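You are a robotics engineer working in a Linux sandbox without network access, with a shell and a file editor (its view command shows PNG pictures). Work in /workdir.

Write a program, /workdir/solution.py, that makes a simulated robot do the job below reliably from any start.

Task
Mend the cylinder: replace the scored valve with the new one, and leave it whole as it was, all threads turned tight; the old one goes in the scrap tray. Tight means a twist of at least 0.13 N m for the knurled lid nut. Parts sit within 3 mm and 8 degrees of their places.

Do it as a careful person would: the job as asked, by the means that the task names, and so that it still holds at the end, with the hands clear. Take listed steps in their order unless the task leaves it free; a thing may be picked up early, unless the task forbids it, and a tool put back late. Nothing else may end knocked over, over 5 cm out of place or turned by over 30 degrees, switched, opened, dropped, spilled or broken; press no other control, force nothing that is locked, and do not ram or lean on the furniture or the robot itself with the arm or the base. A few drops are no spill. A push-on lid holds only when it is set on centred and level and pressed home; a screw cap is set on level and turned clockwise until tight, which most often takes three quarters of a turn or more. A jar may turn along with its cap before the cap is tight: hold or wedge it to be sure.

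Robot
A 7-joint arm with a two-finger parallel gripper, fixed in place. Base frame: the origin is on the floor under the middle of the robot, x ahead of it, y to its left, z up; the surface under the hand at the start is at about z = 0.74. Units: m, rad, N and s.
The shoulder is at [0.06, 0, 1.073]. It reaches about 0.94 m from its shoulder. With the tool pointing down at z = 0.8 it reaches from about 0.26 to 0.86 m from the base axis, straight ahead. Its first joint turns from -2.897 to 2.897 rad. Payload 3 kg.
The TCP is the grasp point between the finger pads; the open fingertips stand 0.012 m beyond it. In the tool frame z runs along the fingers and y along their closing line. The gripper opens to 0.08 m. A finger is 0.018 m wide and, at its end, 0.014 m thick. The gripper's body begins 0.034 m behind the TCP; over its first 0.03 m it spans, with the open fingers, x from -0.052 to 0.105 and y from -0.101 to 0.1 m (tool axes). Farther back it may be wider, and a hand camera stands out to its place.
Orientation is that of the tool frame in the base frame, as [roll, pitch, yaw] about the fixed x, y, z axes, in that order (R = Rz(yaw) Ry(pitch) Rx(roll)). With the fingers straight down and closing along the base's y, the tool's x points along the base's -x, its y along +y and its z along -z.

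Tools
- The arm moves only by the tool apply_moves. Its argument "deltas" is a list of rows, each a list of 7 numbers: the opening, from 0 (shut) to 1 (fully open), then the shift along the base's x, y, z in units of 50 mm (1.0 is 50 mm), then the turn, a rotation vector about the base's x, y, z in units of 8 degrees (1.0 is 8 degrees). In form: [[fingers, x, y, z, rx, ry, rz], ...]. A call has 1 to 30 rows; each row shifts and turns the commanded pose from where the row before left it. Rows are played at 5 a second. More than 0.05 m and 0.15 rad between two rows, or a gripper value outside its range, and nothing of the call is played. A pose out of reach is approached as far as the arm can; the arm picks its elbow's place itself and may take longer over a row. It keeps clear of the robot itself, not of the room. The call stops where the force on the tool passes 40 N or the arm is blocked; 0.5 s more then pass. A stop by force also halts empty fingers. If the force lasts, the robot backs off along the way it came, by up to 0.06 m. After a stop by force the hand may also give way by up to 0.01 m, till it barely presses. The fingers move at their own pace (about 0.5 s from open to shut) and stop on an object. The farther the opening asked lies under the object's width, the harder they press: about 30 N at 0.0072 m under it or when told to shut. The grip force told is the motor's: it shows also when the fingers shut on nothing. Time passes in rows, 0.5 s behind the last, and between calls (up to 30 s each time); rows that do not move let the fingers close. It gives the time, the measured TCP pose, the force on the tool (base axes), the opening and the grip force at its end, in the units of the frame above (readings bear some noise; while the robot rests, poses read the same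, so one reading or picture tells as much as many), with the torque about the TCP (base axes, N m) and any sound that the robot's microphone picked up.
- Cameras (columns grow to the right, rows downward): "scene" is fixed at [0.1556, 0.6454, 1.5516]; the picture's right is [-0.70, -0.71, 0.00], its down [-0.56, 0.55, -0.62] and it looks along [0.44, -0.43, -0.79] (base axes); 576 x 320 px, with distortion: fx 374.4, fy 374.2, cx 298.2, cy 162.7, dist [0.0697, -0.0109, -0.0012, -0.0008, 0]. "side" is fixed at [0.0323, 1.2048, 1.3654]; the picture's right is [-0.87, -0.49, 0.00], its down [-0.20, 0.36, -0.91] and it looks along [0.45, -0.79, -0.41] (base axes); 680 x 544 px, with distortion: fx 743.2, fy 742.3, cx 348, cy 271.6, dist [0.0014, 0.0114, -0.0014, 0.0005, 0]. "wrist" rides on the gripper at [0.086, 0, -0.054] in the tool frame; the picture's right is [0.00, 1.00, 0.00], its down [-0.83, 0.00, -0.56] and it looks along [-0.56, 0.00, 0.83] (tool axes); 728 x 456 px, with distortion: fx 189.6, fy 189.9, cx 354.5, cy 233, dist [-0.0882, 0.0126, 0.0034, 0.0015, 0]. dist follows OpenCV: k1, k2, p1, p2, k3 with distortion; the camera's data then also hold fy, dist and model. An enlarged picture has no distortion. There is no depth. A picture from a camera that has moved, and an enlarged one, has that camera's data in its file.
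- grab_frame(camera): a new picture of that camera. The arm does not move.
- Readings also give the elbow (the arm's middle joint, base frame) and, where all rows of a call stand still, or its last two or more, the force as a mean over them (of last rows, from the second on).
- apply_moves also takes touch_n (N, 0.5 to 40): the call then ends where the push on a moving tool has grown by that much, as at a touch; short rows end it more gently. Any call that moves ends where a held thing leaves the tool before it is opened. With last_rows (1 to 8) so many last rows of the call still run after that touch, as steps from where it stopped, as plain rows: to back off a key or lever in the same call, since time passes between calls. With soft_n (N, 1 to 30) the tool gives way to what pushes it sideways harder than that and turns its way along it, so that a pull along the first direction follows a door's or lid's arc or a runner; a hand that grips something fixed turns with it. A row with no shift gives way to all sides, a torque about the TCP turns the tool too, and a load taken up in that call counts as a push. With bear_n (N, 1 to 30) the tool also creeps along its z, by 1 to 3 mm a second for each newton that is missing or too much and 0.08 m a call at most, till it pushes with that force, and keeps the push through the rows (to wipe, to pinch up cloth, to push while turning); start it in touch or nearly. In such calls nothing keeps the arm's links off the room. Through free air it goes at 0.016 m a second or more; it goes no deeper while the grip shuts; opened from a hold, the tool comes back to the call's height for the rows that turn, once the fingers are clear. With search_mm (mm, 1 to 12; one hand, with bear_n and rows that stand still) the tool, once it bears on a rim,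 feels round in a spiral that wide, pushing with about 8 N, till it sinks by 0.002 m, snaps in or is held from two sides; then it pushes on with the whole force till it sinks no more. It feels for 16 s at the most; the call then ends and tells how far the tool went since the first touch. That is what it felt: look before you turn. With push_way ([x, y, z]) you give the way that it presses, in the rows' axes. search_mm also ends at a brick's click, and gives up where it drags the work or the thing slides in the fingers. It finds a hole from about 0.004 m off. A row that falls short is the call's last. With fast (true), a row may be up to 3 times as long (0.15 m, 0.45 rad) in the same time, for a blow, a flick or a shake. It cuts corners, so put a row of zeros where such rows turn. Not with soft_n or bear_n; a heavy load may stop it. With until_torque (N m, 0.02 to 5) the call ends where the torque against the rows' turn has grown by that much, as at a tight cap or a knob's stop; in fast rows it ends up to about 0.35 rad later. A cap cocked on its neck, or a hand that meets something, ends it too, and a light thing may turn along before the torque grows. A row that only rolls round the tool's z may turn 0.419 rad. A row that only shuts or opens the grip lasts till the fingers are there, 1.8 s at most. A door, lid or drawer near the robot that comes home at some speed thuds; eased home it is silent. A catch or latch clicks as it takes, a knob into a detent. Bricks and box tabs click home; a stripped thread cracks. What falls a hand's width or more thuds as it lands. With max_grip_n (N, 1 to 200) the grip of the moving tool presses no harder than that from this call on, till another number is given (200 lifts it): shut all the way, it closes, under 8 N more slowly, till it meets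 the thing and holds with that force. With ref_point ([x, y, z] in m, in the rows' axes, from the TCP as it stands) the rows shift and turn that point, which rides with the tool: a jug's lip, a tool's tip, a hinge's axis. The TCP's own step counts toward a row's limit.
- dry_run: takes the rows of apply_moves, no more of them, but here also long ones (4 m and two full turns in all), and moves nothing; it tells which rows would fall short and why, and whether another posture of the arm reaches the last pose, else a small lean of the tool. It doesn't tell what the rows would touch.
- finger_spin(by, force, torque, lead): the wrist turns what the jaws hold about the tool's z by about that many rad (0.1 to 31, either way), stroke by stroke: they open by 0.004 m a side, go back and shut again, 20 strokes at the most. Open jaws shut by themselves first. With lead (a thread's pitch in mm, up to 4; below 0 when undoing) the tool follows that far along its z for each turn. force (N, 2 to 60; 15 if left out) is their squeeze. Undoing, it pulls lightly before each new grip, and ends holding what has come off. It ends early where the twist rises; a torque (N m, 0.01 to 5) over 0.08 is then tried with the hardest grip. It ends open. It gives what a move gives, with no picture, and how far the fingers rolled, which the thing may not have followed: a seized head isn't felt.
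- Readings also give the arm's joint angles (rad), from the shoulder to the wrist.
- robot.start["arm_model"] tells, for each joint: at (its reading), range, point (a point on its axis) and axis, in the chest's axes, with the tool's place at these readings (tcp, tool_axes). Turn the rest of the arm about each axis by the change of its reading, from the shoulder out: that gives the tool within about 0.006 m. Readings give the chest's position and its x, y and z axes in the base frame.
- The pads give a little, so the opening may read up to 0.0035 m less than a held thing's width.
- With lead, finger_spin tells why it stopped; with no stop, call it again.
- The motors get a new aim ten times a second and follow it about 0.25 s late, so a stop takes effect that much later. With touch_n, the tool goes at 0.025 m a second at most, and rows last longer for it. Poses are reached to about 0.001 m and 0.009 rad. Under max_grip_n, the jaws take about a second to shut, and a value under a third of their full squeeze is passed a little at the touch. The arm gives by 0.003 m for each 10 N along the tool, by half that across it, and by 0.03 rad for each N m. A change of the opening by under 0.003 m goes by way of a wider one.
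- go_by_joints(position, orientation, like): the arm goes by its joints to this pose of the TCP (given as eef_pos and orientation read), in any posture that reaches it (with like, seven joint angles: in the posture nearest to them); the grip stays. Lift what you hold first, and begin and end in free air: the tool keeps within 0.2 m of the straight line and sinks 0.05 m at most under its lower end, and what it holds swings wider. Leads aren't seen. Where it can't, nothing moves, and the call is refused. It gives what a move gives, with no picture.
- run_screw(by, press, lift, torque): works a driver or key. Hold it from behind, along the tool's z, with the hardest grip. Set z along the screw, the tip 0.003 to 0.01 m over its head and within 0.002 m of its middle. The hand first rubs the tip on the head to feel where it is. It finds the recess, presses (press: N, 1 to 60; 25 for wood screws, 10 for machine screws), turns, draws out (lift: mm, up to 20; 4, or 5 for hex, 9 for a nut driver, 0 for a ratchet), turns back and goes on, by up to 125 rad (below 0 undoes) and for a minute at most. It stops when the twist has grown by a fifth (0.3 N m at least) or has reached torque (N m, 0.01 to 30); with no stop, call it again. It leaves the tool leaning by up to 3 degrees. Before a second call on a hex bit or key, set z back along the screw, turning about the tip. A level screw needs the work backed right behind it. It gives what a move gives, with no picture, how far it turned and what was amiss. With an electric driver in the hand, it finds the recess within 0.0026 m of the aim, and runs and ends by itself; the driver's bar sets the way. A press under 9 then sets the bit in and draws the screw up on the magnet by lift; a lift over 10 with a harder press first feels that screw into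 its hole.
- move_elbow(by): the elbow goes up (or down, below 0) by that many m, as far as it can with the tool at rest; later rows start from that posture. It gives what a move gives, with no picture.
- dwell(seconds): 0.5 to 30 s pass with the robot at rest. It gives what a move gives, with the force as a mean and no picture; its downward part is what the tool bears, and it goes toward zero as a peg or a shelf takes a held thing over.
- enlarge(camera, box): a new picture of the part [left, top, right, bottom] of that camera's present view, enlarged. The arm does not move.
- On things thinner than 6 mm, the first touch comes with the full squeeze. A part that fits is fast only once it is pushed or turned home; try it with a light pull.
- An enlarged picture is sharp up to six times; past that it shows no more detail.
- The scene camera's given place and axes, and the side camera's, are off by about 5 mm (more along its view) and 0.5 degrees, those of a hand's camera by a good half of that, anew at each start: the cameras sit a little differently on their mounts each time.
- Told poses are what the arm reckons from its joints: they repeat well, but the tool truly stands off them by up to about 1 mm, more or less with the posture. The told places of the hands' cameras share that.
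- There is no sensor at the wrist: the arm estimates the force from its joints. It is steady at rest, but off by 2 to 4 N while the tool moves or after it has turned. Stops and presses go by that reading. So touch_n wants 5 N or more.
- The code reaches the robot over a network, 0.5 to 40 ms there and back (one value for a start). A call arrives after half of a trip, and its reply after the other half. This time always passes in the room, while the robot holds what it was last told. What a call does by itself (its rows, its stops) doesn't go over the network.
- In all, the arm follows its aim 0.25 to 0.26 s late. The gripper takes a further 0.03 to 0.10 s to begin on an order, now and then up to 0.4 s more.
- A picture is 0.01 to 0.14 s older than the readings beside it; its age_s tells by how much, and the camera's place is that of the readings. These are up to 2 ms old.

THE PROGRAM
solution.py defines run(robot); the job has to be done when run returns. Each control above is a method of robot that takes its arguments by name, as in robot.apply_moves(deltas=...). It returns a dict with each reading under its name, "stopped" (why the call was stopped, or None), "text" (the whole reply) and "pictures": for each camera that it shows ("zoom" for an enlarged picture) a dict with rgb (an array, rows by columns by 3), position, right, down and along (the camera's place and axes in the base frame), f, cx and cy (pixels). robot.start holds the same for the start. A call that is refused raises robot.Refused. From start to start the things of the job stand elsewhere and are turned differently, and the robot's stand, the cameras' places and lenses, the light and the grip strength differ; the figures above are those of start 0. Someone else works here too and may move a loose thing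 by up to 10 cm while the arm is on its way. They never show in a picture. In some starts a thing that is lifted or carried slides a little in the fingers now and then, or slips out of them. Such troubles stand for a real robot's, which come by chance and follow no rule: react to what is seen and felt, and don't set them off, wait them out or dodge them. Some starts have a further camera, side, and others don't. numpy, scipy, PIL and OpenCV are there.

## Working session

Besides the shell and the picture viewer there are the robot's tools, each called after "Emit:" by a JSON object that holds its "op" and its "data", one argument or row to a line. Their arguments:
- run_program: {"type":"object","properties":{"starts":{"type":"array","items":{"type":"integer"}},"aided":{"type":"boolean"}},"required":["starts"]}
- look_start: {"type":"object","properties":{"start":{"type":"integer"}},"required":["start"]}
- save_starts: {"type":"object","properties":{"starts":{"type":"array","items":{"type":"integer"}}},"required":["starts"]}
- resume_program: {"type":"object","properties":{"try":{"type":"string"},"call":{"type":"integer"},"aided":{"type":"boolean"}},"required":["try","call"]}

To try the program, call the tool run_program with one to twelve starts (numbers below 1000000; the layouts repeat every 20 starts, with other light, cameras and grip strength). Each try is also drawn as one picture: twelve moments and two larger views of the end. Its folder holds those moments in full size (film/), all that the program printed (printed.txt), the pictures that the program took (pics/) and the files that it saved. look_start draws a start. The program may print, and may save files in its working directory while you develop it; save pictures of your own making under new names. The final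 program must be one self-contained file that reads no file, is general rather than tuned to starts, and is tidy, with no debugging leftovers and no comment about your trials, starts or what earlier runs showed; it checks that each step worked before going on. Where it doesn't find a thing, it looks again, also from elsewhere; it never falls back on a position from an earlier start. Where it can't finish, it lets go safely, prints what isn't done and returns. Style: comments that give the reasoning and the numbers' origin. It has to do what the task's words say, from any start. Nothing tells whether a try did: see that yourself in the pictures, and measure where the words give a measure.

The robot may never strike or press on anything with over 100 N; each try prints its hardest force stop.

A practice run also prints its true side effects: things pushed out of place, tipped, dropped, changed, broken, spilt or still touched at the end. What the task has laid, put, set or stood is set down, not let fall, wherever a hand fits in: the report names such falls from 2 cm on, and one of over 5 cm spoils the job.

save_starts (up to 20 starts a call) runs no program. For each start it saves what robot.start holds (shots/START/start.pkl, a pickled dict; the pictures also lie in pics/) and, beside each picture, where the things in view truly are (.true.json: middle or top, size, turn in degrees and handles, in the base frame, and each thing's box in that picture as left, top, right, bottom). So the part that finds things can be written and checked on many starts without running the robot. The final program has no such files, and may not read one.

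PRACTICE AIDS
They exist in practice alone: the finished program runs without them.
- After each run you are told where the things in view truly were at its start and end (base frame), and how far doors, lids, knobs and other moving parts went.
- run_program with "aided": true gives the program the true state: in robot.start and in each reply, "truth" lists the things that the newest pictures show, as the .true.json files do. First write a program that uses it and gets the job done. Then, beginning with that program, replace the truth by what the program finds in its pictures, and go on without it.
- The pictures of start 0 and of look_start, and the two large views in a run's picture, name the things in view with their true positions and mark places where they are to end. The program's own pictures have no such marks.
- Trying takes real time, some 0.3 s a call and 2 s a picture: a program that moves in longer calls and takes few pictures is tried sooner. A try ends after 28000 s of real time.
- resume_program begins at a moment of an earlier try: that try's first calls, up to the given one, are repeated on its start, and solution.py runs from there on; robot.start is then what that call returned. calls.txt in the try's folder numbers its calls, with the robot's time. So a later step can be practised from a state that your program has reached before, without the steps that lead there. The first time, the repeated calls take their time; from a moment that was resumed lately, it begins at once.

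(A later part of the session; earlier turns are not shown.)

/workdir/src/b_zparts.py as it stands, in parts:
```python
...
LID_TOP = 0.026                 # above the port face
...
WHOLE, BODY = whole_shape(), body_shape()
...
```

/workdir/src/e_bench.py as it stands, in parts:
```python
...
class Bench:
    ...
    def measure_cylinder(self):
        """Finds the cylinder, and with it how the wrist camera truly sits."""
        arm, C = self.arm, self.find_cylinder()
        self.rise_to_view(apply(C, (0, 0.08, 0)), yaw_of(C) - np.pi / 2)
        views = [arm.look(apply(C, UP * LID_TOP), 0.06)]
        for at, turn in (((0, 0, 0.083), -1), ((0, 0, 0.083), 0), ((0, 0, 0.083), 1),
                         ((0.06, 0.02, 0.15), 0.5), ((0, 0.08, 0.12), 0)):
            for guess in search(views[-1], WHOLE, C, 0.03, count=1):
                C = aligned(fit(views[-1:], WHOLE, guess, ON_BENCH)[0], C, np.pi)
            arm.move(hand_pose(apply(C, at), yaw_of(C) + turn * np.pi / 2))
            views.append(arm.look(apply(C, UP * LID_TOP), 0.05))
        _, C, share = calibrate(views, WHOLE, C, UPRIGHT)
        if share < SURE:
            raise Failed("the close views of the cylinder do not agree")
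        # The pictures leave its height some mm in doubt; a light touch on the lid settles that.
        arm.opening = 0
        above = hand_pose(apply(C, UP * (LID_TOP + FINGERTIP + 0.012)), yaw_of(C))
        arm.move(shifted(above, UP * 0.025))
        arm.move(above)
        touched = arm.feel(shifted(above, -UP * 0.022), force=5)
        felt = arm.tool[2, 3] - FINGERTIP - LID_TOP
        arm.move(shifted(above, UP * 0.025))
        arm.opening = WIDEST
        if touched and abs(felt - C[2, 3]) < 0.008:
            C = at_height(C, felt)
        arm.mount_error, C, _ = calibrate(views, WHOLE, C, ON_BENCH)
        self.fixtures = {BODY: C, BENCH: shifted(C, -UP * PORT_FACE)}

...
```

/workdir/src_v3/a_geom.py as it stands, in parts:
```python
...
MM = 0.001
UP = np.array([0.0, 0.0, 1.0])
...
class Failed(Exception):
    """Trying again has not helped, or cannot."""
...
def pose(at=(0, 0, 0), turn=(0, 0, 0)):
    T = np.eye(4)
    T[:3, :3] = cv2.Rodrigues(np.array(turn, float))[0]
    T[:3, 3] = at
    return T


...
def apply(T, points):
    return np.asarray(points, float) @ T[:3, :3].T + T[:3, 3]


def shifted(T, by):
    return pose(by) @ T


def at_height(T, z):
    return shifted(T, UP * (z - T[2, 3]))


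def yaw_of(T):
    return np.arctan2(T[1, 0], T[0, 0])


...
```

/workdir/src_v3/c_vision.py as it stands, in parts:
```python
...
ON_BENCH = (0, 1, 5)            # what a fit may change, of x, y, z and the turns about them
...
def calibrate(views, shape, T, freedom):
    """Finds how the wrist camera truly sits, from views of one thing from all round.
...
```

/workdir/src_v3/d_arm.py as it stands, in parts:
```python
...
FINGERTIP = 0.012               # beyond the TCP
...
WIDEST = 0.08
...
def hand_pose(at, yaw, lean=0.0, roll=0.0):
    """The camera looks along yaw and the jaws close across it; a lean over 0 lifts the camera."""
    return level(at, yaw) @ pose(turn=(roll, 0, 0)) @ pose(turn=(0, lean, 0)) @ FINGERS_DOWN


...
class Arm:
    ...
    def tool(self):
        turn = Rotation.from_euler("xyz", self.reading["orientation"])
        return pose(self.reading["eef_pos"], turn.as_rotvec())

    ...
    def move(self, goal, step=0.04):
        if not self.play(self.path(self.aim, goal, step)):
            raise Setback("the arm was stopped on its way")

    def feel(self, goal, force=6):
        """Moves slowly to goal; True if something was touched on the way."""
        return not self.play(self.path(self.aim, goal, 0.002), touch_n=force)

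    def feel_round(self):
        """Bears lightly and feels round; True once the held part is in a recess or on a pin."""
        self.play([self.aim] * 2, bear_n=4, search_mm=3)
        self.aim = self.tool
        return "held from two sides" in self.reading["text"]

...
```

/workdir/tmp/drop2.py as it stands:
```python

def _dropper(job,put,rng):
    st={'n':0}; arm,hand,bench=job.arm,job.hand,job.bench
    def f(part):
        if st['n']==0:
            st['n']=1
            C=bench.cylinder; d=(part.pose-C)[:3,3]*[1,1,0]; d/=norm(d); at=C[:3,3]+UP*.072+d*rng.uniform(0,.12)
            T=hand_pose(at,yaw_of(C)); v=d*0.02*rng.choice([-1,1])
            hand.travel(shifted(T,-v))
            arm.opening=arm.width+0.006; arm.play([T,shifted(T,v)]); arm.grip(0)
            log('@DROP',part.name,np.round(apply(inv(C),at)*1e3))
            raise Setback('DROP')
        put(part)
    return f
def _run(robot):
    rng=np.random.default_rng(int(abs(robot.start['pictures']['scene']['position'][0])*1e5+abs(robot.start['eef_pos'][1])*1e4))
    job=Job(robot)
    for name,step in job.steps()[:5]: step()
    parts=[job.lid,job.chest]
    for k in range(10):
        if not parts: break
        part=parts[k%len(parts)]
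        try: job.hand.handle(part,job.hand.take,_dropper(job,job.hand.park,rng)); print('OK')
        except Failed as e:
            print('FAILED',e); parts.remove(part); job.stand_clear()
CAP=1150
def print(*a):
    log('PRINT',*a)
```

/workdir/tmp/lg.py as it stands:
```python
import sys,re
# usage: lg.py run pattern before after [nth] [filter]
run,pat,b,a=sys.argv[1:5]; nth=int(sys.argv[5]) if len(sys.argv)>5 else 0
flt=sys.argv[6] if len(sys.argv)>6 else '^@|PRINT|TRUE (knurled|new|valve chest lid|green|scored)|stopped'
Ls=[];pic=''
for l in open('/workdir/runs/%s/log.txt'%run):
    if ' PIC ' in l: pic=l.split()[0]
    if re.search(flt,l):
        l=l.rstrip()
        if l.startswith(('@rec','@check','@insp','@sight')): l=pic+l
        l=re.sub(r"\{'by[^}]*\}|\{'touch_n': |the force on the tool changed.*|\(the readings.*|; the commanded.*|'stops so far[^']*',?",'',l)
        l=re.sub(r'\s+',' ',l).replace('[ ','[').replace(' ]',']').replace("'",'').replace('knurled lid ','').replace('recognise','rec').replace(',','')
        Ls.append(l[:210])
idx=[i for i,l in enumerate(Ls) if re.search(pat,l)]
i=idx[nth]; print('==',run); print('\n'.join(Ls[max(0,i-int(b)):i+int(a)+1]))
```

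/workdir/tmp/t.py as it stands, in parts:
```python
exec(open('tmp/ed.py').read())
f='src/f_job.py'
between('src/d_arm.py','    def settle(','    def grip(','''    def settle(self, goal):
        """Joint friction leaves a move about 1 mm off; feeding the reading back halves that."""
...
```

```bash
cd /workdir && python tmp/lg.py 022_start51 "PRINT The lid: it does not go" 75 25 | cut -c1-210
```

```text
== 022_start51
 TRUE new valve 0.704 0.395 0.816 90.0 0
#241 seat>feel 6} t 548.1 [704.3 395.4 817.8] [3.141 0.009 -1.564] F [0.1 0.3 0.8] Tz 0.09 w 0.0216 22.6 q7 -0.946 [stopped in row 6: 
 TRUE new valve 0.705 0.395 0.81 90.0 0
 TRUE new valve 0.705 0.395 0.809 90.0 0
@seat new valve (0 0) [0.1 -0.4 -0.1] [0. -0.3 -0.3]
@cylinder_in [704. 395.1 802.1] [0. 0. 90.1] 0.91
@cylinder_in [704. 395.2 802.1] [0. 0. 90.] 0.88
#251@inspect new valve 0.91 [0. -0.1 -0.1] [0. 0. 0.1] -0.01
@choose_grasp chest -0.36 [576.5 266.7 754.6] [0. -0. 89.7] 0.066
#257@rec chest [577. 267. 749.] (0.87 291 [576.6 266.6 749.1] [0. 0. 89.4])
 TRUE green valve chest 0.577 0.267 0.789 -90.0 0
#266@check_hold chest 0.94 [-0.7 -0. 6.2] [0.3 -0.8 -0.1] 0.13
 TRUE green valve chest 0.577 0.266 0.868 -90.0 0
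 TRUE green valve chest 0.704 0.395 0.866 -90.0 0
#271@check_hold chest 0.89 [-0.8 -0.1 13.] [0.3 -0.8 -0.] -0.0
@cylinder_in [704.1 394.8 802.1] [0. 0. 89.9] 0.87
 TRUE green valve chest 0.704 0.394 0.852 -90.0 0
 TRUE green valve chest 0.704 0.394 0.853 -90.0 0
#276@check_hold chest 0.91 [-0.8 -0.1 13.] [0.3 -0.8 -0.] -0.02
 TRUE green valve chest 0.705 0.393 0.851 -90.0 0
 TRUE green valve chest 0.704 0.394 0.851 -90.0 0
#281 seat>feel 6} t 598.9 [704. 395. 840.4] [3.138 -0.017 -1.574] F [-0.1 1.9 -4.9] Tz 0.0 w 0.0539 23.2 q7 -0.925 [stopped in row 13: 
 TRUE green valve chest 0.704 0.395 0.828 -90.0 0
 TRUE green valve chest 0.704 0.393 0.851 -90.0 0
#284@check_hold chest 0.9 [-0.6 -0. 13.] [-0. -1.3 -0.1] 0.05
 TRUE green valve chest 0.704 0.394 0.851 -90.0 0
 TRUE green valve chest 0.705 0.394 0.851 -90.0 0
#289 seat>feel 6} t 611.4 [704.5 395.2 823.4] [3.138 -0.019 -1.574] F [0.0 1.4 -1.8] Tz -0.09 w 0.0539 22.5 q7 -0.922 [stopped in row 22: 
 TRUE green valve chest 0.705 0.395 0.811 -90.0 0
@seat chest (0 0) [0.7 -0.4 -0.7] [0.2 -0.2 0.1]
#299@inspect chest 0.95 [0.2 -0.6 -0.4] [0. 0. 0.] 0.0
@choose_grasp lid -0.36 [529.8 496.4 753.4] [0. -0. 90.1] 0.066
#305@rec lid [530. 496. 744.] (0.93 304 [529.9 496.5 744.1] [0. 0. 90.1])
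 TRUE valve chest lid 0.53 0.496 0.765 -90.0 0
#314@check_hold lid 0.95 [-0.2 -0. 9.5] [-0. 0.3 0.1] 0.01
 TRUE valve chest lid 0.53 0.496 0.862 -90.0 0
 TRUE valve chest lid 0.704 0.395 0.866 -90.0 0
#319@check_hold lid 0.93 [-0.2 0. 9.5] [-0. 0.3 0.1] 0.0
@cylinder_in [704.7 395.1 811.1] [0. 0. 89.1] 0.79
 TRUE valve chest lid 0.705 0.395 0.846 -91.0 0
#324@check_hold lid 0.94 [-0.2 0. 9.7] [-0. 0.3 0.] -0.0
 TRUE valve chest lid 0.705 0.395 0.845 -91.0 0
#326 seat>feel 6} t 657.3 [705. 394.9 851.2] [3.14 0.009 -1.583] F [-0.1 0.6 -1.8] Tz -0.03 w 0.0539 23.2 q7 -0.915 [stopped in row 5: 
 TRUE valve chest lid 0.706 0.395 0.842 -91.0 0
 TRUE valve chest lid 0.705 0.394 0.845 -91.0 0
#329@check_hold lid 0.94 [-0.2 0. 9.8] [-0. 0.3 0.1] -0.01
 TRUE valve chest lid 0.705 0.395 0.846 -91.0 0
 TRUE valve chest lid 0.705 0.394 0.846 -91.0 0
#334 seat>feel 6} t 664.0 [705.1 394.7 851.3] [3.14 0.007 -1.592] F [-0.3 0.5 -1.1] Tz 0.13 w 0.0539 22.9 q7 -0.906 [stopped in row 5: 
 TRUE valve chest lid 0.705 0.394 0.842 -91.0 0
 TRUE valve chest lid 0.705 0.395 0.845 -91.0 0
#337@check_hold lid 0.93 [-0.2 -0.1 9.7] [-0. 0.3 0.1] 0.0
 TRUE valve chest lid 0.705 0.396 0.845 -91.0 0
 TRUE valve chest lid 0.705 0.396 0.846 -91.0 0
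#342 seat>feel 6} t 670.7 [704.6 395.7 851.1] [-3.138 0.002 -1.583] F [-0.4 0.5 -0.9] Tz 0.05 w 0.0539 23.4 q7 -0.908 [stopped in row 5: 
 TRUE valve chest lid 0.705 0.396 0.842 -91.0 0
 TRUE valve chest lid 0.705 0.394 0.845 -91.0 0
#345@check_hold lid 0.94 [-0.2 -0.1 9.8] [-0. 0.3 0.1] -0.0
 TRUE valve chest lid 0.705 0.393 0.846 -91.0 0
#347 seat>feel 6} t 675.2 [704.5 393.6 851.6] [3.14 0.009 -1.583] F [0.0 -0.9 -1.0] Tz 0.07 w 0.0539 23.1 q7 -0.915 [stopped in row 4: 
 TRUE valve chest lid 0.705 0.393 0.842 -91.0 0
 TRUE valve chest lid 0.704 0.394 0.845 -91.0 0
#350@check_hold lid 0.93 [-0.2 -0. 9.6] [-0. 0.3 0.1] 0.0
 TRUE valve chest lid 0.704 0.395 0.845 -91.0 0
 TRUE valve chest lid 0.704 0.395 0.846 -91.0 0
#355 seat>feel 6} t 681.9 [703.9 394.9 850.4] [-3.136 0.002 -1.592] F [0.3 1.3 -0.6] Tz -0.01 w 0.0539 22.4 q7 -0.899 [stopped in row 5: 
 TRUE valve chest lid 0.704 0.395 0.841 -91.0 1
 TRUE valve chest lid 0.706 0.394 0.845 -91.0 0
#358@check_hold lid 0.94 [-0.2 -0. 9.5] [-0. 0.3 0.1] -0.0
 TRUE valve chest lid 0.706 0.395 0.844 -91.0 0
 TRUE valve chest lid 0.706 0.395 0.845 -91.0 0
#363 seat>feel 6} t 688.9 [705.4 394.7 851.2] [3.14 0.014 -1.585] F [0.3 -0.8 -1.3] Tz 0.08 w 0.0539 22.8 q7 -0.916 [stopped in row 6: 
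 TRUE valve chest lid 0.706 0.395 0.842 -91.0 0
 TRUE valve chest lid 0.705 0.394 0.854 -91.0 1
@seat lid [-0. -0.] [-0.3 -1.3 21.4] [0.1 -0.1 0.1]
PRINT The lid: it does not go down into its place.
 TRUE valve chest lid 0.705 0.394 0.862 -91.0 1
 TRUE valve chest lid 0.529 0.494 0.862 -91.0 1
 TRUE valve chest lid 0.529 0.495 0.769 -91.0 1
#369 recover>park>set_down>feel 6} t 699.6 [528.7 494.3 753.7] [3.14 0.0 -1.585] F [0.6 0.9 -1.8] Tz 0.09 w 0.0539 22.9 q7 -0.576 [stopped in row 16: 
 TRUE valve chest lid 0.529 0.494 0.744 -91.0 0
#373@rec lid [529. 495. 744.] (0.93 308 [528.9 494.1 744.1] [0. 0. 89.2])
@choose_grasp lid -0.36 [528.9 494.1 753.4] [0. -0. 89.2] 0.066
#377@rec lid [529. 494. 744.] (0.94 310 [528.8 494. 744.1] [0. 0. 89.1])
 TRUE valve chest lid 0.53 0.494 0.744 -91.0 0
 TRUE valve chest lid 0.529 0.494 0.765 -91.0 0
#386@check_hold lid 0.95 [0.1 -0.1 8.8] [0. -0.2 -0.1] 0.02
 TRUE valve chest lid 0.529 0.494 0.863 -91.0 0
 TRUE valve chest lid 0.704 0.395 0.865 -91.0 0
 TRUE valve chest lid 0.705 0.395 0.866 -91.0 0
#391@check_hold lid 0.92 [0.1 0. 8.4] [0. -0.2 -0.1] 0.02
@cylinder_in [704.4 395.2 811.1] [0. 0. 90.1] 0.8
 TRUE valve chest lid 0.705 0.395 0.844 -90.0 0
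 TRUE valve chest lid 0.705 0.395 0.845 -90.0 0
#396@check_hold lid 0.92 [0.1 -0.1 8.7] [0. -0.2 0.] 0.02
#397 seat>feel 6} t 733.6 [704.4 395.2 833.] [3.141 -0.009 -1.574] F [-0.3 0.3 -0.3] Tz 0.07 w 0.0539 23.0 q7 -0.906 [stopped in row 13: 
 TRUE valve chest lid 0.705 0.395 0.824 -90.0 0
@seat lid (0 0) [-0.2 -0.1 0.2] [0. 0.3 -0.2]
#407@inspect lid 0.93 [0.2 0. 0.1] [0. 0. -0.2] 0.0
@choose_grasp nut -0.36 [565.6 399.2 754.1] [0. -0. 89.9] 0.031
#413@rec nut [566. 399. 747.] (0.85 77 [565.3 399.2 746.6] [0. 0. 89.9])
```

```bash
cd /workdir && cat > tmp/e.py <<'E'
exec(open('tmp/ed.py').read())
f='src/e_bench.py'
s=open(f).read()
a=s.index("        # The pictures leave its height some mm in doubt")
b=s.index("        arm.mount_error, C, _ = calibrate(views, WHOLE, C, ON_BENCH)")
s=s[:a]+"""        # The pictures cannot tell its height from that of the camera on its mount; a touch can.
        C = at_height(C, arm.feel_height(C @ pose(UP * LID_TOP)) - LID_TOP)
"""+s[b:]
open(f,'w').write(s)
f='src/d_arm.py'
s=open(f).read()
a=s.index("    def feel_round(self):")
s=s[:a]+'''    def feel_height(self, T):
        """The height of a surface within 20 mm of T, felt with the shut fingertips."""
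        hand = hand_pose(apply(T, UP * FINGERTIP), yaw_of(T))
        self.opening = 0
        for height in (0.04, 0.02):
            self.move(shifted(hand, UP * height))
        # The force reading drifts in motion, so only two stops at one height make a touch.
        last, felt = np.inf, None
        for _ in range(6):
            if felt is None and self.feel(shifted(hand, -UP * 0.02), force=5):
                z = self.tool[2, 3] - FINGERTIP
                last, felt = z, (z + last) / 2 if abs(z - last) < MM else None
                self.move(shifted(self.aim, UP * 0.01))
        self.move(shifted(hand, UP * 0.04))
        self.opening = WIDEST
        if felt is None:
            raise Failed("nothing was felt where the pictures show a surface")
        return felt

'''+s[a:]
open(f,'w').write(s)
E
python tmp/e.py; grep -n "feel_height" -B3 -A4 src/e_bench.py; for r in 017 022; do grep -h "measure_cylinder>feel" runs/${r}*/log.txt | cut -c1-170; done
```

```text
122-        if share < SURE:
123-            raise Failed("the close views of the cylinder do not agree")
124-        # The pictures cannot tell its height from that of the camera on its mount; a touch can.
125:        C = at_height(C, arm.feel_height(C @ pose(UP * LID_TOP)) - LID_TOP)
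126-        arm.mount_error, C, _ = calibrate(views, WHOLE, C, ON_BENCH)
127-        self.fixtures = {BODY: C, BENCH: shifted(C, -UP * PORT_FACE)}
128-
129-    def mounted(self):
#26 look_round>measure_cylinder>feel {'touch_n': 5} t 27.5 [605.2 344.1 840.2] [-3.14, -0.002, -1.572] F [0.8, -0.6, 0.4] Tz 0.15 w 0.0 23.2 q7 -0.84 ['stopped in row 9: 
#26 look_round>measure_cylinder>feel {'touch_n': 5} t 26.8 [605.8 395.4 840.4] [3.138, 0.0, -1.573] F [-1.0, 0.2, 1.1] Tz 0.14 w 0.0 30.9 q7 -0.831 ['stopped in row 7: th
#26 look_round>measure_cylinder>feel {'touch_n': 5} t 27.3 [606.8 394.5 840.3] [-3.14, -0.002, -1.572] F [1.1, -0.3, 4.2] Tz 0.03 w 0.0 19.7 q7 -0.817 ['stopped in row 9:
#26 look_round>measure_cylinder>feel {'touch_n': 5} t 28.2 [606.4 343.  840.1] [3.138, 0.0, -1.573] F [0.3, 0.4, 0.4] Tz -0.23 w 0.0 18.9 q7 -0.651 ['stopped in row 9: th
#26 look_round>measure_cylinder>feel {'touch_n': 5} t 28.6 [705.1 344.5 840.1] [3.141, -0.002, -1.571] F [0.7, -0.8, 0.0] Tz 0.01 w 0.0 14.7 q7 -0.904 ['stopped in row 10
#26 look_round>measure_cylinder>feel {'touch_n': 5} t 27.4 [655.4 294.9 840.2] [-3.14, 0.0, -1.571] F [-1.8, 1.0, 1.7] Tz 0.03 w 0.0 27.8 q7 -0.915 ['stopped in row 9: th
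#26 look_round>measure_cylinder>feel {'touch_n': 5} t 28.2 [655.4 295.2 840.5] [3.14, -0.004, -1.574] F [0.2, -0.7, 0.6] Tz -0.03 w 0.0 31.8 q7 -0.792 ['stopped in row 9:
#26 look_round>measure_cylinder>feel {'touch_n': 5} t 28.2 [603.5 394.5 840. ] [3.14, -0.002, -1.576] F [1.0, 0.2, 0.4] Tz -0.01 w 0.0 29.8 q7 -0.723 ['stopped in row 11:
#26 look_round>measure_cylinder>feel {'touch_n': 5} t 26.6 [604.2 294.1 840.6] [3.14, 0.0, -1.567] F [-0.3, 0.2, 1.1] Tz 0.06 w 0.0 31.9 q7 -0.923 ['stopped in row 8: the
#26 look_round>measure_cylinder>feel {'touch_n': 5} t 27.0 [290.5 638.  840.4] [3.14, -0.003, -0.789] F [0.1, -0.5, 0.8] Tz 0.05 w 0.0 31.3 q7 -0.855 ['stopped in row 8: 
#26 look_round>measure_cylinder>feel {'touch_n': 5} t 27.5 [ 706.9 -148.1  840.5] [-3.142, 0.005, -2.351] F [-0.6, -0.4, 1.1] Tz 0.04 w 0.0 34.4 q7 -0.955 ['stopped in ro
#26 look_round>measure_cylinder>feel {'touch_n': 5} t 28.2 [ 601.3 -255.1  840.6] [-3.14, 0.0, -2.358] F [0.1, 0.3, 1.5] Tz 0.06 w 0.0 17.3 q7 -0.827 ['stopped in row 8: 
#26 look_round>measure_cylinder>feel {'touch_n': 5} t 28.1 [705.5 344.6 840.2] [3.14, 0.0, -1.566] F [0.5, -1.1, 0.9] Tz -0.01 w 0.0 14.9 q7 -0.909 ['stopped in row 9: th
#26 look_round>measure_cylinder>feel {'touch_n': 5} t 28.0 [604.7 344.5 840.6] [-3.14, 0.002, -1.567] F [1.6, 1.3, 2.4] Tz 0.03 w 0.0 26.2 q7 -0.693 ['stopped in row 4: t
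#26 look_round>measure_cylinder>feel {'touch_n': 5} t 27.5 [604.3 395.  840.3] [-3.141, -0.002, -1.573] F [0.3, 0.9, 0.2] Tz -0.03 w 0.0 22.2 q7 -0.843 ['stopped in row 1
#26 look_round>measure_cylinder>feel {'touch_n': 5} t 26.2 [605.8 395.1 840.7] [3.138, 0.0, -1.576] F [1.4, -1.6, 2.5] Tz 0.0 w 0.0 18.9 q7 -0.829 ['stopped in row 8: the
#26 look_round>measure_cylinder>feel {'touch_n': 5} t 26.9 [604.5 344.8 841.1] [3.137, 0.0, -1.571] F [0.1, -0.4, 1.0] Tz 0.04 w 0.0 23.4 q7 -0.845 ['stopped in row 9: th
#26 look_round>measure_cylinder>feel {'touch_n': 5} t 30.1 [653.6 294.3 839.8] [-3.141, 0.005, -1.571] F [0.3, 0.2, -0.3] Tz 0.2 w 0.0 16.1 q7 -1.108 ['stopped in row 11:
#26 look_round>measure_cylinder>feel {'touch_n': 5} t 27.9 [ 599.5 -255.8  839.5] [-3.142, -0.002, -2.352] F [-0.2, 0.1, 0.4] Tz -0.03 w 0.0 16.4 q7 -1.105 ['stopped in r
#26 look_round>measure_cylinder>feel {'touch_n': 5} t 27.1 [654.9 294.  840.2] [-3.14, 0.0, -1.569] F [0.9, 0.4, 0.4] Tz 0.08 w 0.0 22.7 q7 -1.019 ['stopped in row 9: the
#26 look_round>measure_cylinder>feel {'touch_n': 5} t 27.7 [703.6 344.8 840.2] [-3.14, -0.003, -1.569] F [0.2, -1.4, 0.2] Tz 0.01 w 0.0 17.2 q7 -0.969 ['stopped in row 11
#26 look_round>measure_cylinder>feel {'touch_n': 5} t 27.6 [655.3 294.1 839.6] [3.138, -0.002, -1.564] F [-0.2, 1.3, 0.0] Tz 0.0 w 0.0 30.0 q7 -0.895 ['stopped in row 10:
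#26 look_round>measure_cylinder>feel {'touch_n': 5} t 27.9 [604.5 395.9 840. ] [3.14, 0.002, -1.569] F [-0.9, -0.3, 0.4] Tz 0.04 w 0.0 22.4 q7 -0.925 ['stopped in row 8: 
#26 look_round>measure_cylinder>feel {'touch_n': 5} t 28.5 [704.9 396.2 840.1] [-3.138, 0.0, -1.574] F [-0.1, 0.2, 1.3] Tz 0.0 w 0.0 15.9 q7 -0.986 ['stopped in row 7: th
```

```bash
cd /workdir && cat > tmp/e.py <<'E'
f='src/d_arm.py'
s=open(f).read()
a=s.index("    def feel_height(self, T):")
b=s.index("    def feel_round(self):")
s=s[:a]+'''    def feel_height(self, T):
        """The height of a surface within 20 mm of T, felt with the shut fingertips."""
        hand, stops = hand_pose(apply(T, UP * FINGERTIP), yaw_of(T)), []
        self.opening = 0
        self.move(shifted(hand, UP * 0.04))
        for _ in range(3):              # the force reading drifts, so a stop may be in mid air
            self.move(shifted(hand, UP * 0.02))
            if self.feel(shifted(hand, -UP * 0.02), force=5):
                stops.append(self.tool[2, 3] - FINGERTIP)
        self.move(shifted(hand, UP * 0.04))
        self.opening = WIDEST
        if not stops:
            raise Failed("nothing was felt where the pictures show a surface")
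        return np.median(stops)

'''+s[b:]
open(f,'w').write(s)
E
python tmp/e.py; tmp/build.sh tmp/footer.py tmp/drop2.py; cat tmp/drops.py
```

```text
1667 solution.py
import re,glob,sys
TN={'nut':'knurled lid nut','new valve':'new valve','lid':'valve chest lid','chest':'green valve chest','scored valve':'scored valve'}
for f in sorted(glob.glob('/workdir/runs/%s/log.txt'%sys.argv[1])):
    L=open(f).read().split('\n'); n=0
    for i,l in enumerate(L):
        if l.startswith('@DROP'):
            name=l[6:l.index('[')-1]
            j=next((k for k in range(i,len(L)) if L[k].startswith(('@choose','PRINT FAILED'))),len(L))
            e=next((k for k in range(i,len(L)) if L[k].startswith(('PRINT OK','PRINT FAILED'))),len(L)-1)
            t=[x.split(TN[name])[1] for x in L[i-8:j] if 'TRUE '+TN[name] in x]
            print(f.split('/')[-2][9:],n,name,int(sum(float(v)**2 for v in re.findall(r'-?\d+',l)[:2])**.5),t[-1:],[x.split(':')[-1][-22:] for x in L[i+2:e+1] if x.startswith('PRINT')]); n+=1
```

Emit:
{"op": "run_program", "data": {
  "starts": [40,1,2,3,4,5,6,7,8,9,10,11],
  "aided": true
}}

```text
start 40: the program crashed; ended at 24 s after 23 calls; force stops 0; side effects: none; picture: runs/023_start40/film.png
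truly, at the start (base frame, m): new valve middle [0.591, 0.543, 0.751], turned -131.0 degrees; green valve chest middle [0.605, 0.345, 0.811], turned -90.0 degrees; valve chest lid middle [0.605, 0.345, 0.824], turned -90.0 degrees; knurled lid nut middle [0.62, 0.316, 0.834], turned -90.0 degrees; knurled lid nut middle [0.59, 0.374, 0.834], turned -90.0 degrees; scrap tray top [0.582, 0.105, 0.744], turned -99.0 degrees; scrap tray middle [0.582, 0.105, 0.746], turned -99.0 degrees
truly, at the end (base frame, m): new valve middle [0.591, 0.543, 0.751], turned -131.0 degrees; green valve chest middle [0.605, 0.345, 0.811], turned -90.0 degrees; valve chest lid middle [0.605, 0.345, 0.824], turned -90.0 degrees; knurled lid nut middle [0.62, 0.316, 0.834], turned -90.0 degrees; knurled lid nut middle [0.59, 0.374, 0.834], turned -90.0 degrees; scrap tray top [0.582, 0.105, 0.744], turned -99.0 degrees; lagged steam cylinder middle [0.605, 0.345, 0.789], turned -90.0 degrees; scrap tray middle [0.582, 0.105, 0.746], turned -99.0 degrees; shallow blue tray middle [0.619, 0.592, 0.746], turned -89.0 degrees; valve chest leaflet middle [0.922, 0.235, 0.873], turned -91.0 degrees
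Traceback (most recent call last):
  File "solution.py", line 1611, in run
    try: _run(_Proxy(robot))
         ~~~~^^^^^^^^^^^^^^^
  File "solution.py", line 1657, in _run
    for name,step in job.steps()[:5]: step()
                                      ~~~~^^
  File "solution.py", line 1500, in look_round
    self.bench.measure_cylinder()
    ~~~~~~~~~~~~~~~~~~~~~~~~~~~^^
  File "solution.py", line 1623, in w
    try: ret=f(self,*a,**k); return ret
             ~^^^^^^^^^^^^^
  File "solution.py", line 893, in measure_cylinder
    raise Failed("the close views of the cylinder do not agree")
<run_path>.Failed: the close views of the cylinder do not agree

start 1: the program ran to its end; ended at 1150 s after 732 calls; force stops 0; side effects: none; picture: runs/023_start1/film.png
truly, at the start (base frame, m): new valve middle [0.619, 0.662, 0.753], turned 35.0 degrees; green valve chest middle [0.605, 0.395, 0.811], turned -90.0 degrees; valve chest lid middle [0.605, 0.395, 0.824], turned -90.0 degrees; knurled lid nut middle [0.62, 0.366, 0.834], turned -90.0 degrees; knurled lid nut middle [0.59, 0.424, 0.834], turned -90.0 degrees; scrap tray top [0.644, 0.193, 0.744], turned -91.0 degrees; scrap tray middle [0.644, 0.193, 0.746], turned -91.0 degrees
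truly, at the end (base frame, m): new valve middle [0.619, 0.662, 0.753], turned 35.0 degrees; green valve chest middle [0.615, 0.305, 0.767], turned -2.0 degrees; valve chest lid middle [0.493, 0.436, 0.744], turned 85.0 degrees; knurled lid nut middle [0.438, 0.41, 0.746], turned -97.0 degrees; knurled lid nut middle [0.417, 0.351, 0.746], turned -90.0 degrees; scored valve middle [0.605, 0.395, 0.809], turned -89.0 degrees; scrap tray top [0.644, 0.193, 0.744], turned -91.0 degrees; lagged steam cylinder middle [0.605, 0.395, 0.789], turned -89.0 degrees; shallow blue tray middle [0.655, 0.655, 0.749], turned -90.0 degrees; scrap tray middle [0.644, 0.193, 0.746], turned -91.0 degrees

start 2: the program crashed; ended at 945 s after 615 calls; force stops 0; side effects: chest lid is still touched; picture: runs/023_start2/film.png
truly, at the start (base frame, m): new valve middle [0.614, 0.282, 0.747], turned 12.0 degrees; green valve chest middle [0.605, 0.395, 0.811], turned -90.0 degrees; valve chest lid middle [0.605, 0.395, 0.824], turned -90.0 degrees; knurled lid nut middle [0.62, 0.366, 0.834], turned -90.0 degrees; knurled lid nut middle [0.59, 0.424, 0.834], turned -90.0 degrees; scrap tray top [0.621, 0.183, 0.744], turned -95.0 degrees
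truly, at the end (base frame, m): new valve middle [0.614, 0.282, 0.747], turned 12.0 degrees; green valve chest middle [0.479, 0.266, 0.749], turned -90.0 degrees; valve chest lid middle [0.542, 0.428, 0.863], turned 0.0 degrees; knurled lid nut middle [0.466, 0.399, 0.746], turned -90.0 degrees; knurled lid nut middle [0.418, 0.351, 0.746], turned -99.0 degrees; scored valve middle [0.604, 0.395, 0.809], turned -90.0 degrees; scrap tray top [0.621, 0.183, 0.744], turned -95.0 degrees; lagged steam cylinder middle [0.605, 0.395, 0.789], turned -90.0 degrees; shallow blue tray middle [0.645, 0.634, 0.748], turned -95.0 degrees; scrap tray middle [0.621, 0.183, 0.746], turned -95.0 degrees; valve chest leaflet middle [0.893, 0.252, 0.873], turned -85.0 degrees; yellow duster middle [0.862, 0.724, 0.759], its own corners [[0.954, 0.787, 0.755], [0.947, 0.68, 0.743], [0.755, 0.664, 0.747], [0.903, 0.824, 0.755]], 30% lying open
Traceback (most recent call last):
  File "solution.py", line 1611, in run
    try: _run(_Proxy(robot))
         ~~~~^^^^^^^^^^^^^^^
  File "solution.py", line 1662, in _run
    try: job.hand.handle(part,job.hand.take,_dropper(job,job.hand.park,rng)); print('OK')
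         ~~~~~~~~~~~~~~~^^^^^^^^^^^^^^^^^^^^^^^^^^^^^^^^^^^^^^^^^^^^^^^^^^^^
  File "solution.py", line 1460, in handle
    action(part)
    ~~~~~~^^^^^^
  File "solution.py", line 1649, in f
    arm.opening=arm.width+0.006; arm.play([T,shifted(T,v)]); arm.grip(0)
                                 ~~~~~~~~^^^^^^^^^^^^^^^^^^
  File "solution.py", line 656, in play
    self.reading = self.robot.apply_moves(deltas=rows, **options)
                   ~~~~~~~~~~~~~~~~~~~~~~^^^^^^^^^^^^^^^^^^^^^^^^
  File "solution.py", line 1584, in f
    r=getattr(s._r,name)(**kw); s.n+=1
Refused: 1.02 is not a number from 0 to 1

start 3: the program ran to its end; ended at 1151 s after 661 calls; force stops 0; side effects: none; picture: runs/023_start3/film.png
truly, at the start (base frame, m): new valve middle [0.543, 0.554, 0.751], turned -23.0 degrees; green valve chest middle [0.605, 0.345, 0.811], turned -90.0 degrees; valve chest lid middle [0.605, 0.345, 0.824], turned -90.0 degrees; knurled lid nut middle [0.62, 0.316, 0.834], turned -90.0 degrees; knurled lid nut middle [0.59, 0.374, 0.834], turned -90.0 degrees; scrap tray top [0.59, 0.158, 0.744], turned -71.0 degrees
truly, at the end (base frame, m): new valve middle [0.543, 0.554, 0.751], turned -23.0 degrees; green valve chest middle [0.441, 0.205, 0.749], turned -90.0 degrees; valve chest lid middle [0.502, 0.393, 0.744], turned -115.0 degrees; knurled lid nut middle [0.331, 0.357, 0.749], turned -178.0 degrees; knurled lid nut middle [0.401, 0.299, 0.746], turned -102.0 degrees; scored valve middle [0.605, 0.345, 0.809], turned -90.0 degrees; scrap tray top [0.59, 0.158, 0.744], turned -71.0 degrees; lagged steam cylinder middle [0.605, 0.345, 0.789], turned -90.0 degrees; scrap tray middle [0.59, 0.158, 0.746], turned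 -71.0 degrees; shallow blue tray middle [0.632, 0.584, 0.746], turned -79.0 degrees

start 4: the program crashed; ended at 584 s after 289 calls; force stops 0; side effects: none; picture: runs/023_start4/film.png
truly, at the start (base frame, m): new valve middle [0.603, 0.393, 0.747], turned 49.0 degrees; green valve chest middle [0.705, 0.345, 0.811], turned -90.0 degrees; valve chest lid middle [0.705, 0.345, 0.824], turned -90.0 degrees; knurled lid nut middle [0.72, 0.316, 0.834], turned -90.0 degrees; knurled lid nut middle [0.69, 0.374, 0.834], turned -90.0 degrees; scrap tray top [0.738, 0.133, 0.744], turned -100.0 degrees; lagged steam cylinder middle [0.705, 0.345, 0.789], turned -90.0 degrees
truly, at the end (base frame, m): new valve middle [0.603, 0.393, 0.747], turned 49.0 degrees; green valve chest middle [0.715, 0.35, 0.811], turned -97.0 degrees; valve chest lid middle [0.715, 0.35, 0.824], turned -97.0 degrees; knurled lid nut middle [0.554, 0.337, 0.746], turned -140.0 degrees; knurled lid nut middle [0.589, 0.278, 0.746], turned -123.0 degrees; scrap tray top [0.738, 0.133, 0.744], turned -100.0 degrees; lagged steam cylinder middle [0.715, 0.35, 0.789], turned -96.0 degrees; scrap tray middle [0.738, 0.133, 0.746], turned -100.0 degrees; shallow blue tray middle [0.714, 0.591, 0.746], turned -86.0 degrees; valve chest leaflet middle [0.982, 0.21, 0.873], turned -77.0 degrees; yellow duster middle [0.962, 0.674, 0.759], its own corners [[1.054, 0.737, 0.755], [1.047, 0.63, 0.743], [0.854, 0.615, 0.745], [1.003, 0.775, 0.755]], 30% lying open
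Traceback (most recent call last):
  File "solution.py", line 1611, in run
    try: _run(_Proxy(robot))
         ~~~~^^^^^^^^^^^^^^^
  File "solution.py", line 1657, in _run
    for name,step in job.steps()[:5]: step()
                                      ~~~~^^
  File "solution.py", line 1464, in handle
    raise Failed(f"the {part.name} met with one setback after another")
<run_path>.Failed: the lid met with one setback after another

start 5: the program ran to its end; ended at 1151 s after 725 calls; force stops 0; side effects: none; picture: runs/023_start5/film.png
truly, at the start (base frame, m): new valve middle [0.524, 0.152, 0.747], turned -71.0 degrees; green valve chest middle [0.655, 0.295, 0.811], turned -90.0 degrees; valve chest lid middle [0.655, 0.295, 0.824], turned -90.0 degrees; knurled lid nut middle [0.67, 0.266, 0.834], turned -90.0 degrees; knurled lid nut middle [0.64, 0.324, 0.834], turned -90.0 degrees; scrap tray top [0.627, 0.057, 0.744], turned -85.0 degrees
truly, at the end (base frame, m): new valve middle [0.524, 0.152, 0.747], turned -71.0 degrees; green valve chest middle [0.454, 0.07, 0.749], turned -180.0 degrees; valve chest lid middle [0.516, 0.315, 0.744], turned -75.0 degrees; knurled lid nut middle [0.522, 0.175, 0.749], turned -75.0 degrees; knurled lid nut middle [0.454, 0.243, 0.746], turned -76.0 degrees; scored valve middle [0.654, 0.295, 0.809], turned -90.0 degrees; scrap tray top [0.627, 0.057, 0.744], turned -85.0 degrees; lagged steam cylinder middle [0.654, 0.295, 0.789], turned -90.0 degrees; shallow blue tray middle [0.663, 0.523, 0.746], turned -87.0 degrees; scrap tray middle [0.627, 0.057, 0.746], turned -85.0 degrees

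start 6: the program ran to its end; ended at 1154 s after 725 calls; force stops 0; side effects: chest box is still touched; chest box was dropped, not set down; chest lid was dropped, not set down; picture: runs/023_start6/film.png
truly, at the start (base frame, m): new valve middle [0.68, -0.386, 0.747], turned 51.0 degrees; green valve chest middle [0.601, -0.255, 0.811], turned -135.0 degrees; valve chest lid middle [0.601, -0.255, 0.824], turned -135.0 degrees; knurled lid nut middle [0.591, -0.286, 0.834], turned -135.0 degrees; knurled lid nut middle [0.611, -0.224, 0.834], turned -135.0 degrees; scrap tray top [0.453, -0.413, 0.744], turned -156.0 degrees; scrap tray middle [0.453, -0.413, 0.746], turned -156.0 degrees
truly, at the end (base frame, m): new valve middle [0.68, -0.386, 0.747], turned 51.0 degrees; green valve chest middle [0.069, 0.113, 0.149], turned 140.0 degrees; valve chest lid middle [0.513, -0.186, 0.744], turned -122.0 degrees; knurled lid nut middle [0.491, -0.149, 0.746], turned -129.0 degrees; knurled lid nut middle [0.533, -0.095, 0.749], turned -179.0 degrees; scored valve middle [0.6, -0.254, 0.809], turned -135.0 degrees; scrap tray top [0.453, -0.413, 0.744], turned -156.0 degrees; lagged steam cylinder middle [0.601, -0.254, 0.789], turned -135.0 degrees; scrap tray middle [0.453, -0.413, 0.746], turned -156.0 degrees; shallow blue tray middle [0.782, -0.099, 0.746], turned -135.0 degrees; valve chest leaflet middle [0.726, -0.546, 0.873], turned -133.0 degrees

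start 7: the program crashed; ended at 1087 s after 727 calls; force stops 0; side effects: none; picture: runs/023_start7/film.png
truly, at the start (base frame, m): new valve middle [0.661, 0.559, 0.751], turned -86.0 degrees; green valve chest middle [0.655, 0.295, 0.811], turned -90.0 degrees; valve chest lid middle [0.655, 0.295, 0.824], turned -90.0 degrees; knurled lid nut middle [0.67, 0.266, 0.834], turned -90.0 degrees; knurled lid nut middle [0.64, 0.324, 0.834], turned -90.0 degrees; scrap tray top [0.628, 0.038, 0.744], turned -55.0 degrees
truly, at the end (base frame, m): new valve middle [0.661, 0.559, 0.751], turned -86.0 degrees; green valve chest middle [0.507, 0.169, 0.749], turned 180.0 degrees; valve chest lid middle [0.446, 0.045, 0.744], turned -99.0 degrees; knurled lid nut middle [0.516, 0.299, 0.746], turned -91.0 degrees; knurled lid nut middle [0.468, 0.252, 0.746], turned -94.0 degrees; scored valve middle [0.654, 0.295, 0.809], turned -90.0 degrees; scrap tray top [0.628, 0.038, 0.744], turned -55.0 degrees; scrap tray middle [0.628, 0.038, 0.746], turned -55.0 degrees; lagged steam cylinder middle [0.655, 0.295, 0.789], turned -90.0 degrees
Traceback (most recent call last):
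  File "solution.py", line 1662, in _run
    try: job.hand.handle(part,job.hand.take,_dropper(job,job.hand.park,rng)); print('OK')
         ~~~~~~~~~~~~~~~^^^^^^^^^^^^^^^^^^^^^^^^^^^^^^^^^^^^^^^^^^^^^^^^^^^^
  File "solution.py", line 1464, in handle
    raise Failed(f"the {part.name} met with one setback after another")
<run_path>.Failed: the lid met with one setback after another

During handling of the above exception, another exception occurred:

Traceback (most recent call last):
  File "solution.py", line 1611, in run
    try: _run(_Proxy(robot))
         ~~~~^^^^^^^^^^^^^^^
  File "solution.py", line 1664, in _run
    print('FAILED',e); parts.remove(part); job.stand_clear()
                                           ~~~~~~~~~~~~~~~^^
  File "solution.py", line 1548, in stand_clear
    self.arm.move(at_height(self.arm.aim, self.bench.height + OVERVIEW))
    ~~~~~~~~~~~~~^^^^^^^^^^^^^^^^^^^^^^^^^^^^^^^^^^^^^^^^^^^^^^^^^^^^^^^
  File "solution.py", line 690, in move
    raise Setback("the arm was stopped on its way")
<run_path>.Setback: the arm was stopped on its way

start 8: the program ran to its end; ended at 1151 s after 710 calls; force stops 0; side effects: none; picture: runs/023_start8/film.png
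truly, at the start (base frame, m): new valve middle [0.599, 0.417, 0.747], turned -13.0 degrees; green valve chest middle [0.705, 0.345, 0.811], turned -90.0 degrees; valve chest lid middle [0.705, 0.345, 0.824], turned -90.0 degrees; knurled lid nut middle [0.72, 0.316, 0.834], turned -90.0 degrees; knurled lid nut middle [0.69, 0.374, 0.834], turned -90.0 degrees; scrap tray top [0.677, 0.137, 0.744], turned -102.0 degrees
truly, at the end (base frame, m): new valve middle [0.58, 0.42, 0.747], turned -50.0 degrees; green valve chest middle [0.554, 0.23, 0.749], turned 89.0 degrees; valve chest lid middle [0.504, 0.47, 0.744], turned 180.0 degrees; knurled lid nut middle [0.565, 0.35, 0.746], turned -89.0 degrees; knurled lid nut middle [0.517, 0.301, 0.746], turned -90.0 degrees; scored valve middle [0.704, 0.345, 0.809], turned -90.0 degrees; scrap tray top [0.677, 0.137, 0.744], turned -102.0 degrees; scrap tray middle [0.677, 0.137, 0.746], turned -102.0 degrees; lagged steam cylinder middle [0.704, 0.345, 0.789], turned -90.0 degrees; shallow blue tray middle [0.743, 0.58, 0.749], turned -93.0 degrees; valve chest leaflet middle [0.983, 0.198, 0.873], turned -97.0 degrees

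start 9: the program ran to its end; ended at 1150 s after 671 calls; force stops 0; side effects: chest box was dropped, not set down; chest lid was dropped, not set down; picture: runs/023_start9/film.png
truly, at the start (base frame, m): new valve middle [0.59, 0.508, 0.751], turned 5.0 degrees; green valve chest middle [0.655, 0.295, 0.811], turned -90.0 degrees; valve chest lid middle [0.655, 0.295, 0.824], turned -90.0 degrees; knurled lid nut middle [0.67, 0.266, 0.834], turned -90.0 degrees; knurled lid nut middle [0.64, 0.324, 0.834], turned -90.0 degrees; scrap tray top [0.641, 0.111, 0.744], turned -104.0 degrees; scrap tray middle [0.641, 0.111, 0.746], turned -104.0 degrees
truly, at the end (base frame, m): new valve middle [0.59, 0.508, 0.751], turned 5.0 degrees; green valve chest middle [0.517, 0.15, 0.767], turned -180.0 degrees; valve chest lid middle [0.477, 0.398, 0.744], turned -1.0 degrees; knurled lid nut middle [0.484, 0.669, 0.749], turned 87.0 degrees; knurled lid nut middle [0.457, 0.252, 0.746], turned -78.0 degrees; scored valve middle [0.654, 0.295, 0.809], turned -90.0 degrees; scrap tray top [0.642, 0.11, 0.744], turned -105.0 degrees; lagged steam cylinder middle [0.654, 0.295, 0.789], turned -90.0 degrees; scrap tray middle [0.642, 0.11, 0.746], turned -105.0 degrees

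start 10: the program ran to its end; ended at 1151 s after 862 calls; force stops 0; side effects: none; picture: runs/023_start10/film.png
truly, at the start (base frame, m): new valve middle [0.648, 0.263, 0.747], turned -123.0 degrees; green valve chest middle [0.605, 0.395, 0.811], turned -90.0 degrees; valve chest lid middle [0.605, 0.395, 0.824], turned -90.0 degrees; knurled lid nut middle [0.62, 0.366, 0.834], turned -90.0 degrees; knurled lid nut middle [0.59, 0.424, 0.834], turned -90.0 degrees; scrap tray top [0.583, 0.146, 0.744], turned -108.0 degrees; lagged steam cylinder middle [0.605, 0.395, 0.789], turned -90.0 degrees
truly, at the end (base frame, m): new valve middle [0.648, 0.263, 0.747], turned -123.0 degrees; green valve chest middle [0.418, 0.604, 0.749], turned -90.0 degrees; valve chest lid middle [0.724, 0.465, 0.75], turned 4.0 degrees; knurled lid nut middle [0.464, 0.4, 0.746], turned -91.0 degrees; knurled lid nut middle [0.418, 0.351, 0.746], turned -98.0 degrees; scored valve middle [0.604, 0.395, 0.809], turned -90.0 degrees; scrap tray top [0.583, 0.146, 0.744], turned -108.0 degrees; lagged steam cylinder middle [0.605, 0.395, 0.789], turned -90.0 degrees; scrap tray middle [0.583, 0.146, 0.746], turned -108.0 degrees; shallow blue tray middle [0.617, 0.631, 0.746], turned -101.0 degrees; valve chest leaflet middle [0.913, 0.254, 0.873], turned -88.0 degrees

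start 11: the program ran to its end; ended at 768 s after 535 calls; force stops 0; side effects: none; picture: runs/023_start11/film.png
truly, at the start (base frame, m): new valve middle [0.694, 0.577, 0.751], turned -124.0 degrees; green valve chest middle [0.705, 0.395, 0.811], turned -90.0 degrees; valve chest lid middle [0.705, 0.395, 0.824], turned -90.0 degrees; knurled lid nut middle [0.72, 0.366, 0.834], turned -90.0 degrees; knurled lid nut middle [0.69, 0.424, 0.834], turned -90.0 degrees; scrap tray top [0.684, 0.155, 0.744], turned -100.0 degrees
truly, at the end (base frame, m): new valve middle [0.694, 0.577, 0.751], turned -124.0 degrees; green valve chest middle [0.582, 0.266, 0.767], turned 90.0 degrees; valve chest lid middle [0.501, 0.496, 0.744], turned 91.0 degrees; knurled lid nut middle [0.541, 0.414, 0.746], turned -125.0 degrees; knurled lid nut middle [0.517, 0.351, 0.746], turned -93.0 degrees; scored valve middle [0.704, 0.395, 0.809], turned -90.0 degrees; scrap tray top [0.684, 0.155, 0.744], turned -100.0 degrees; lagged steam cylinder middle [0.704, 0.395, 0.789], turned -90.0 degrees; scrap tray middle [0.684, 0.155, 0.746], turned -100.0 degrees
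```

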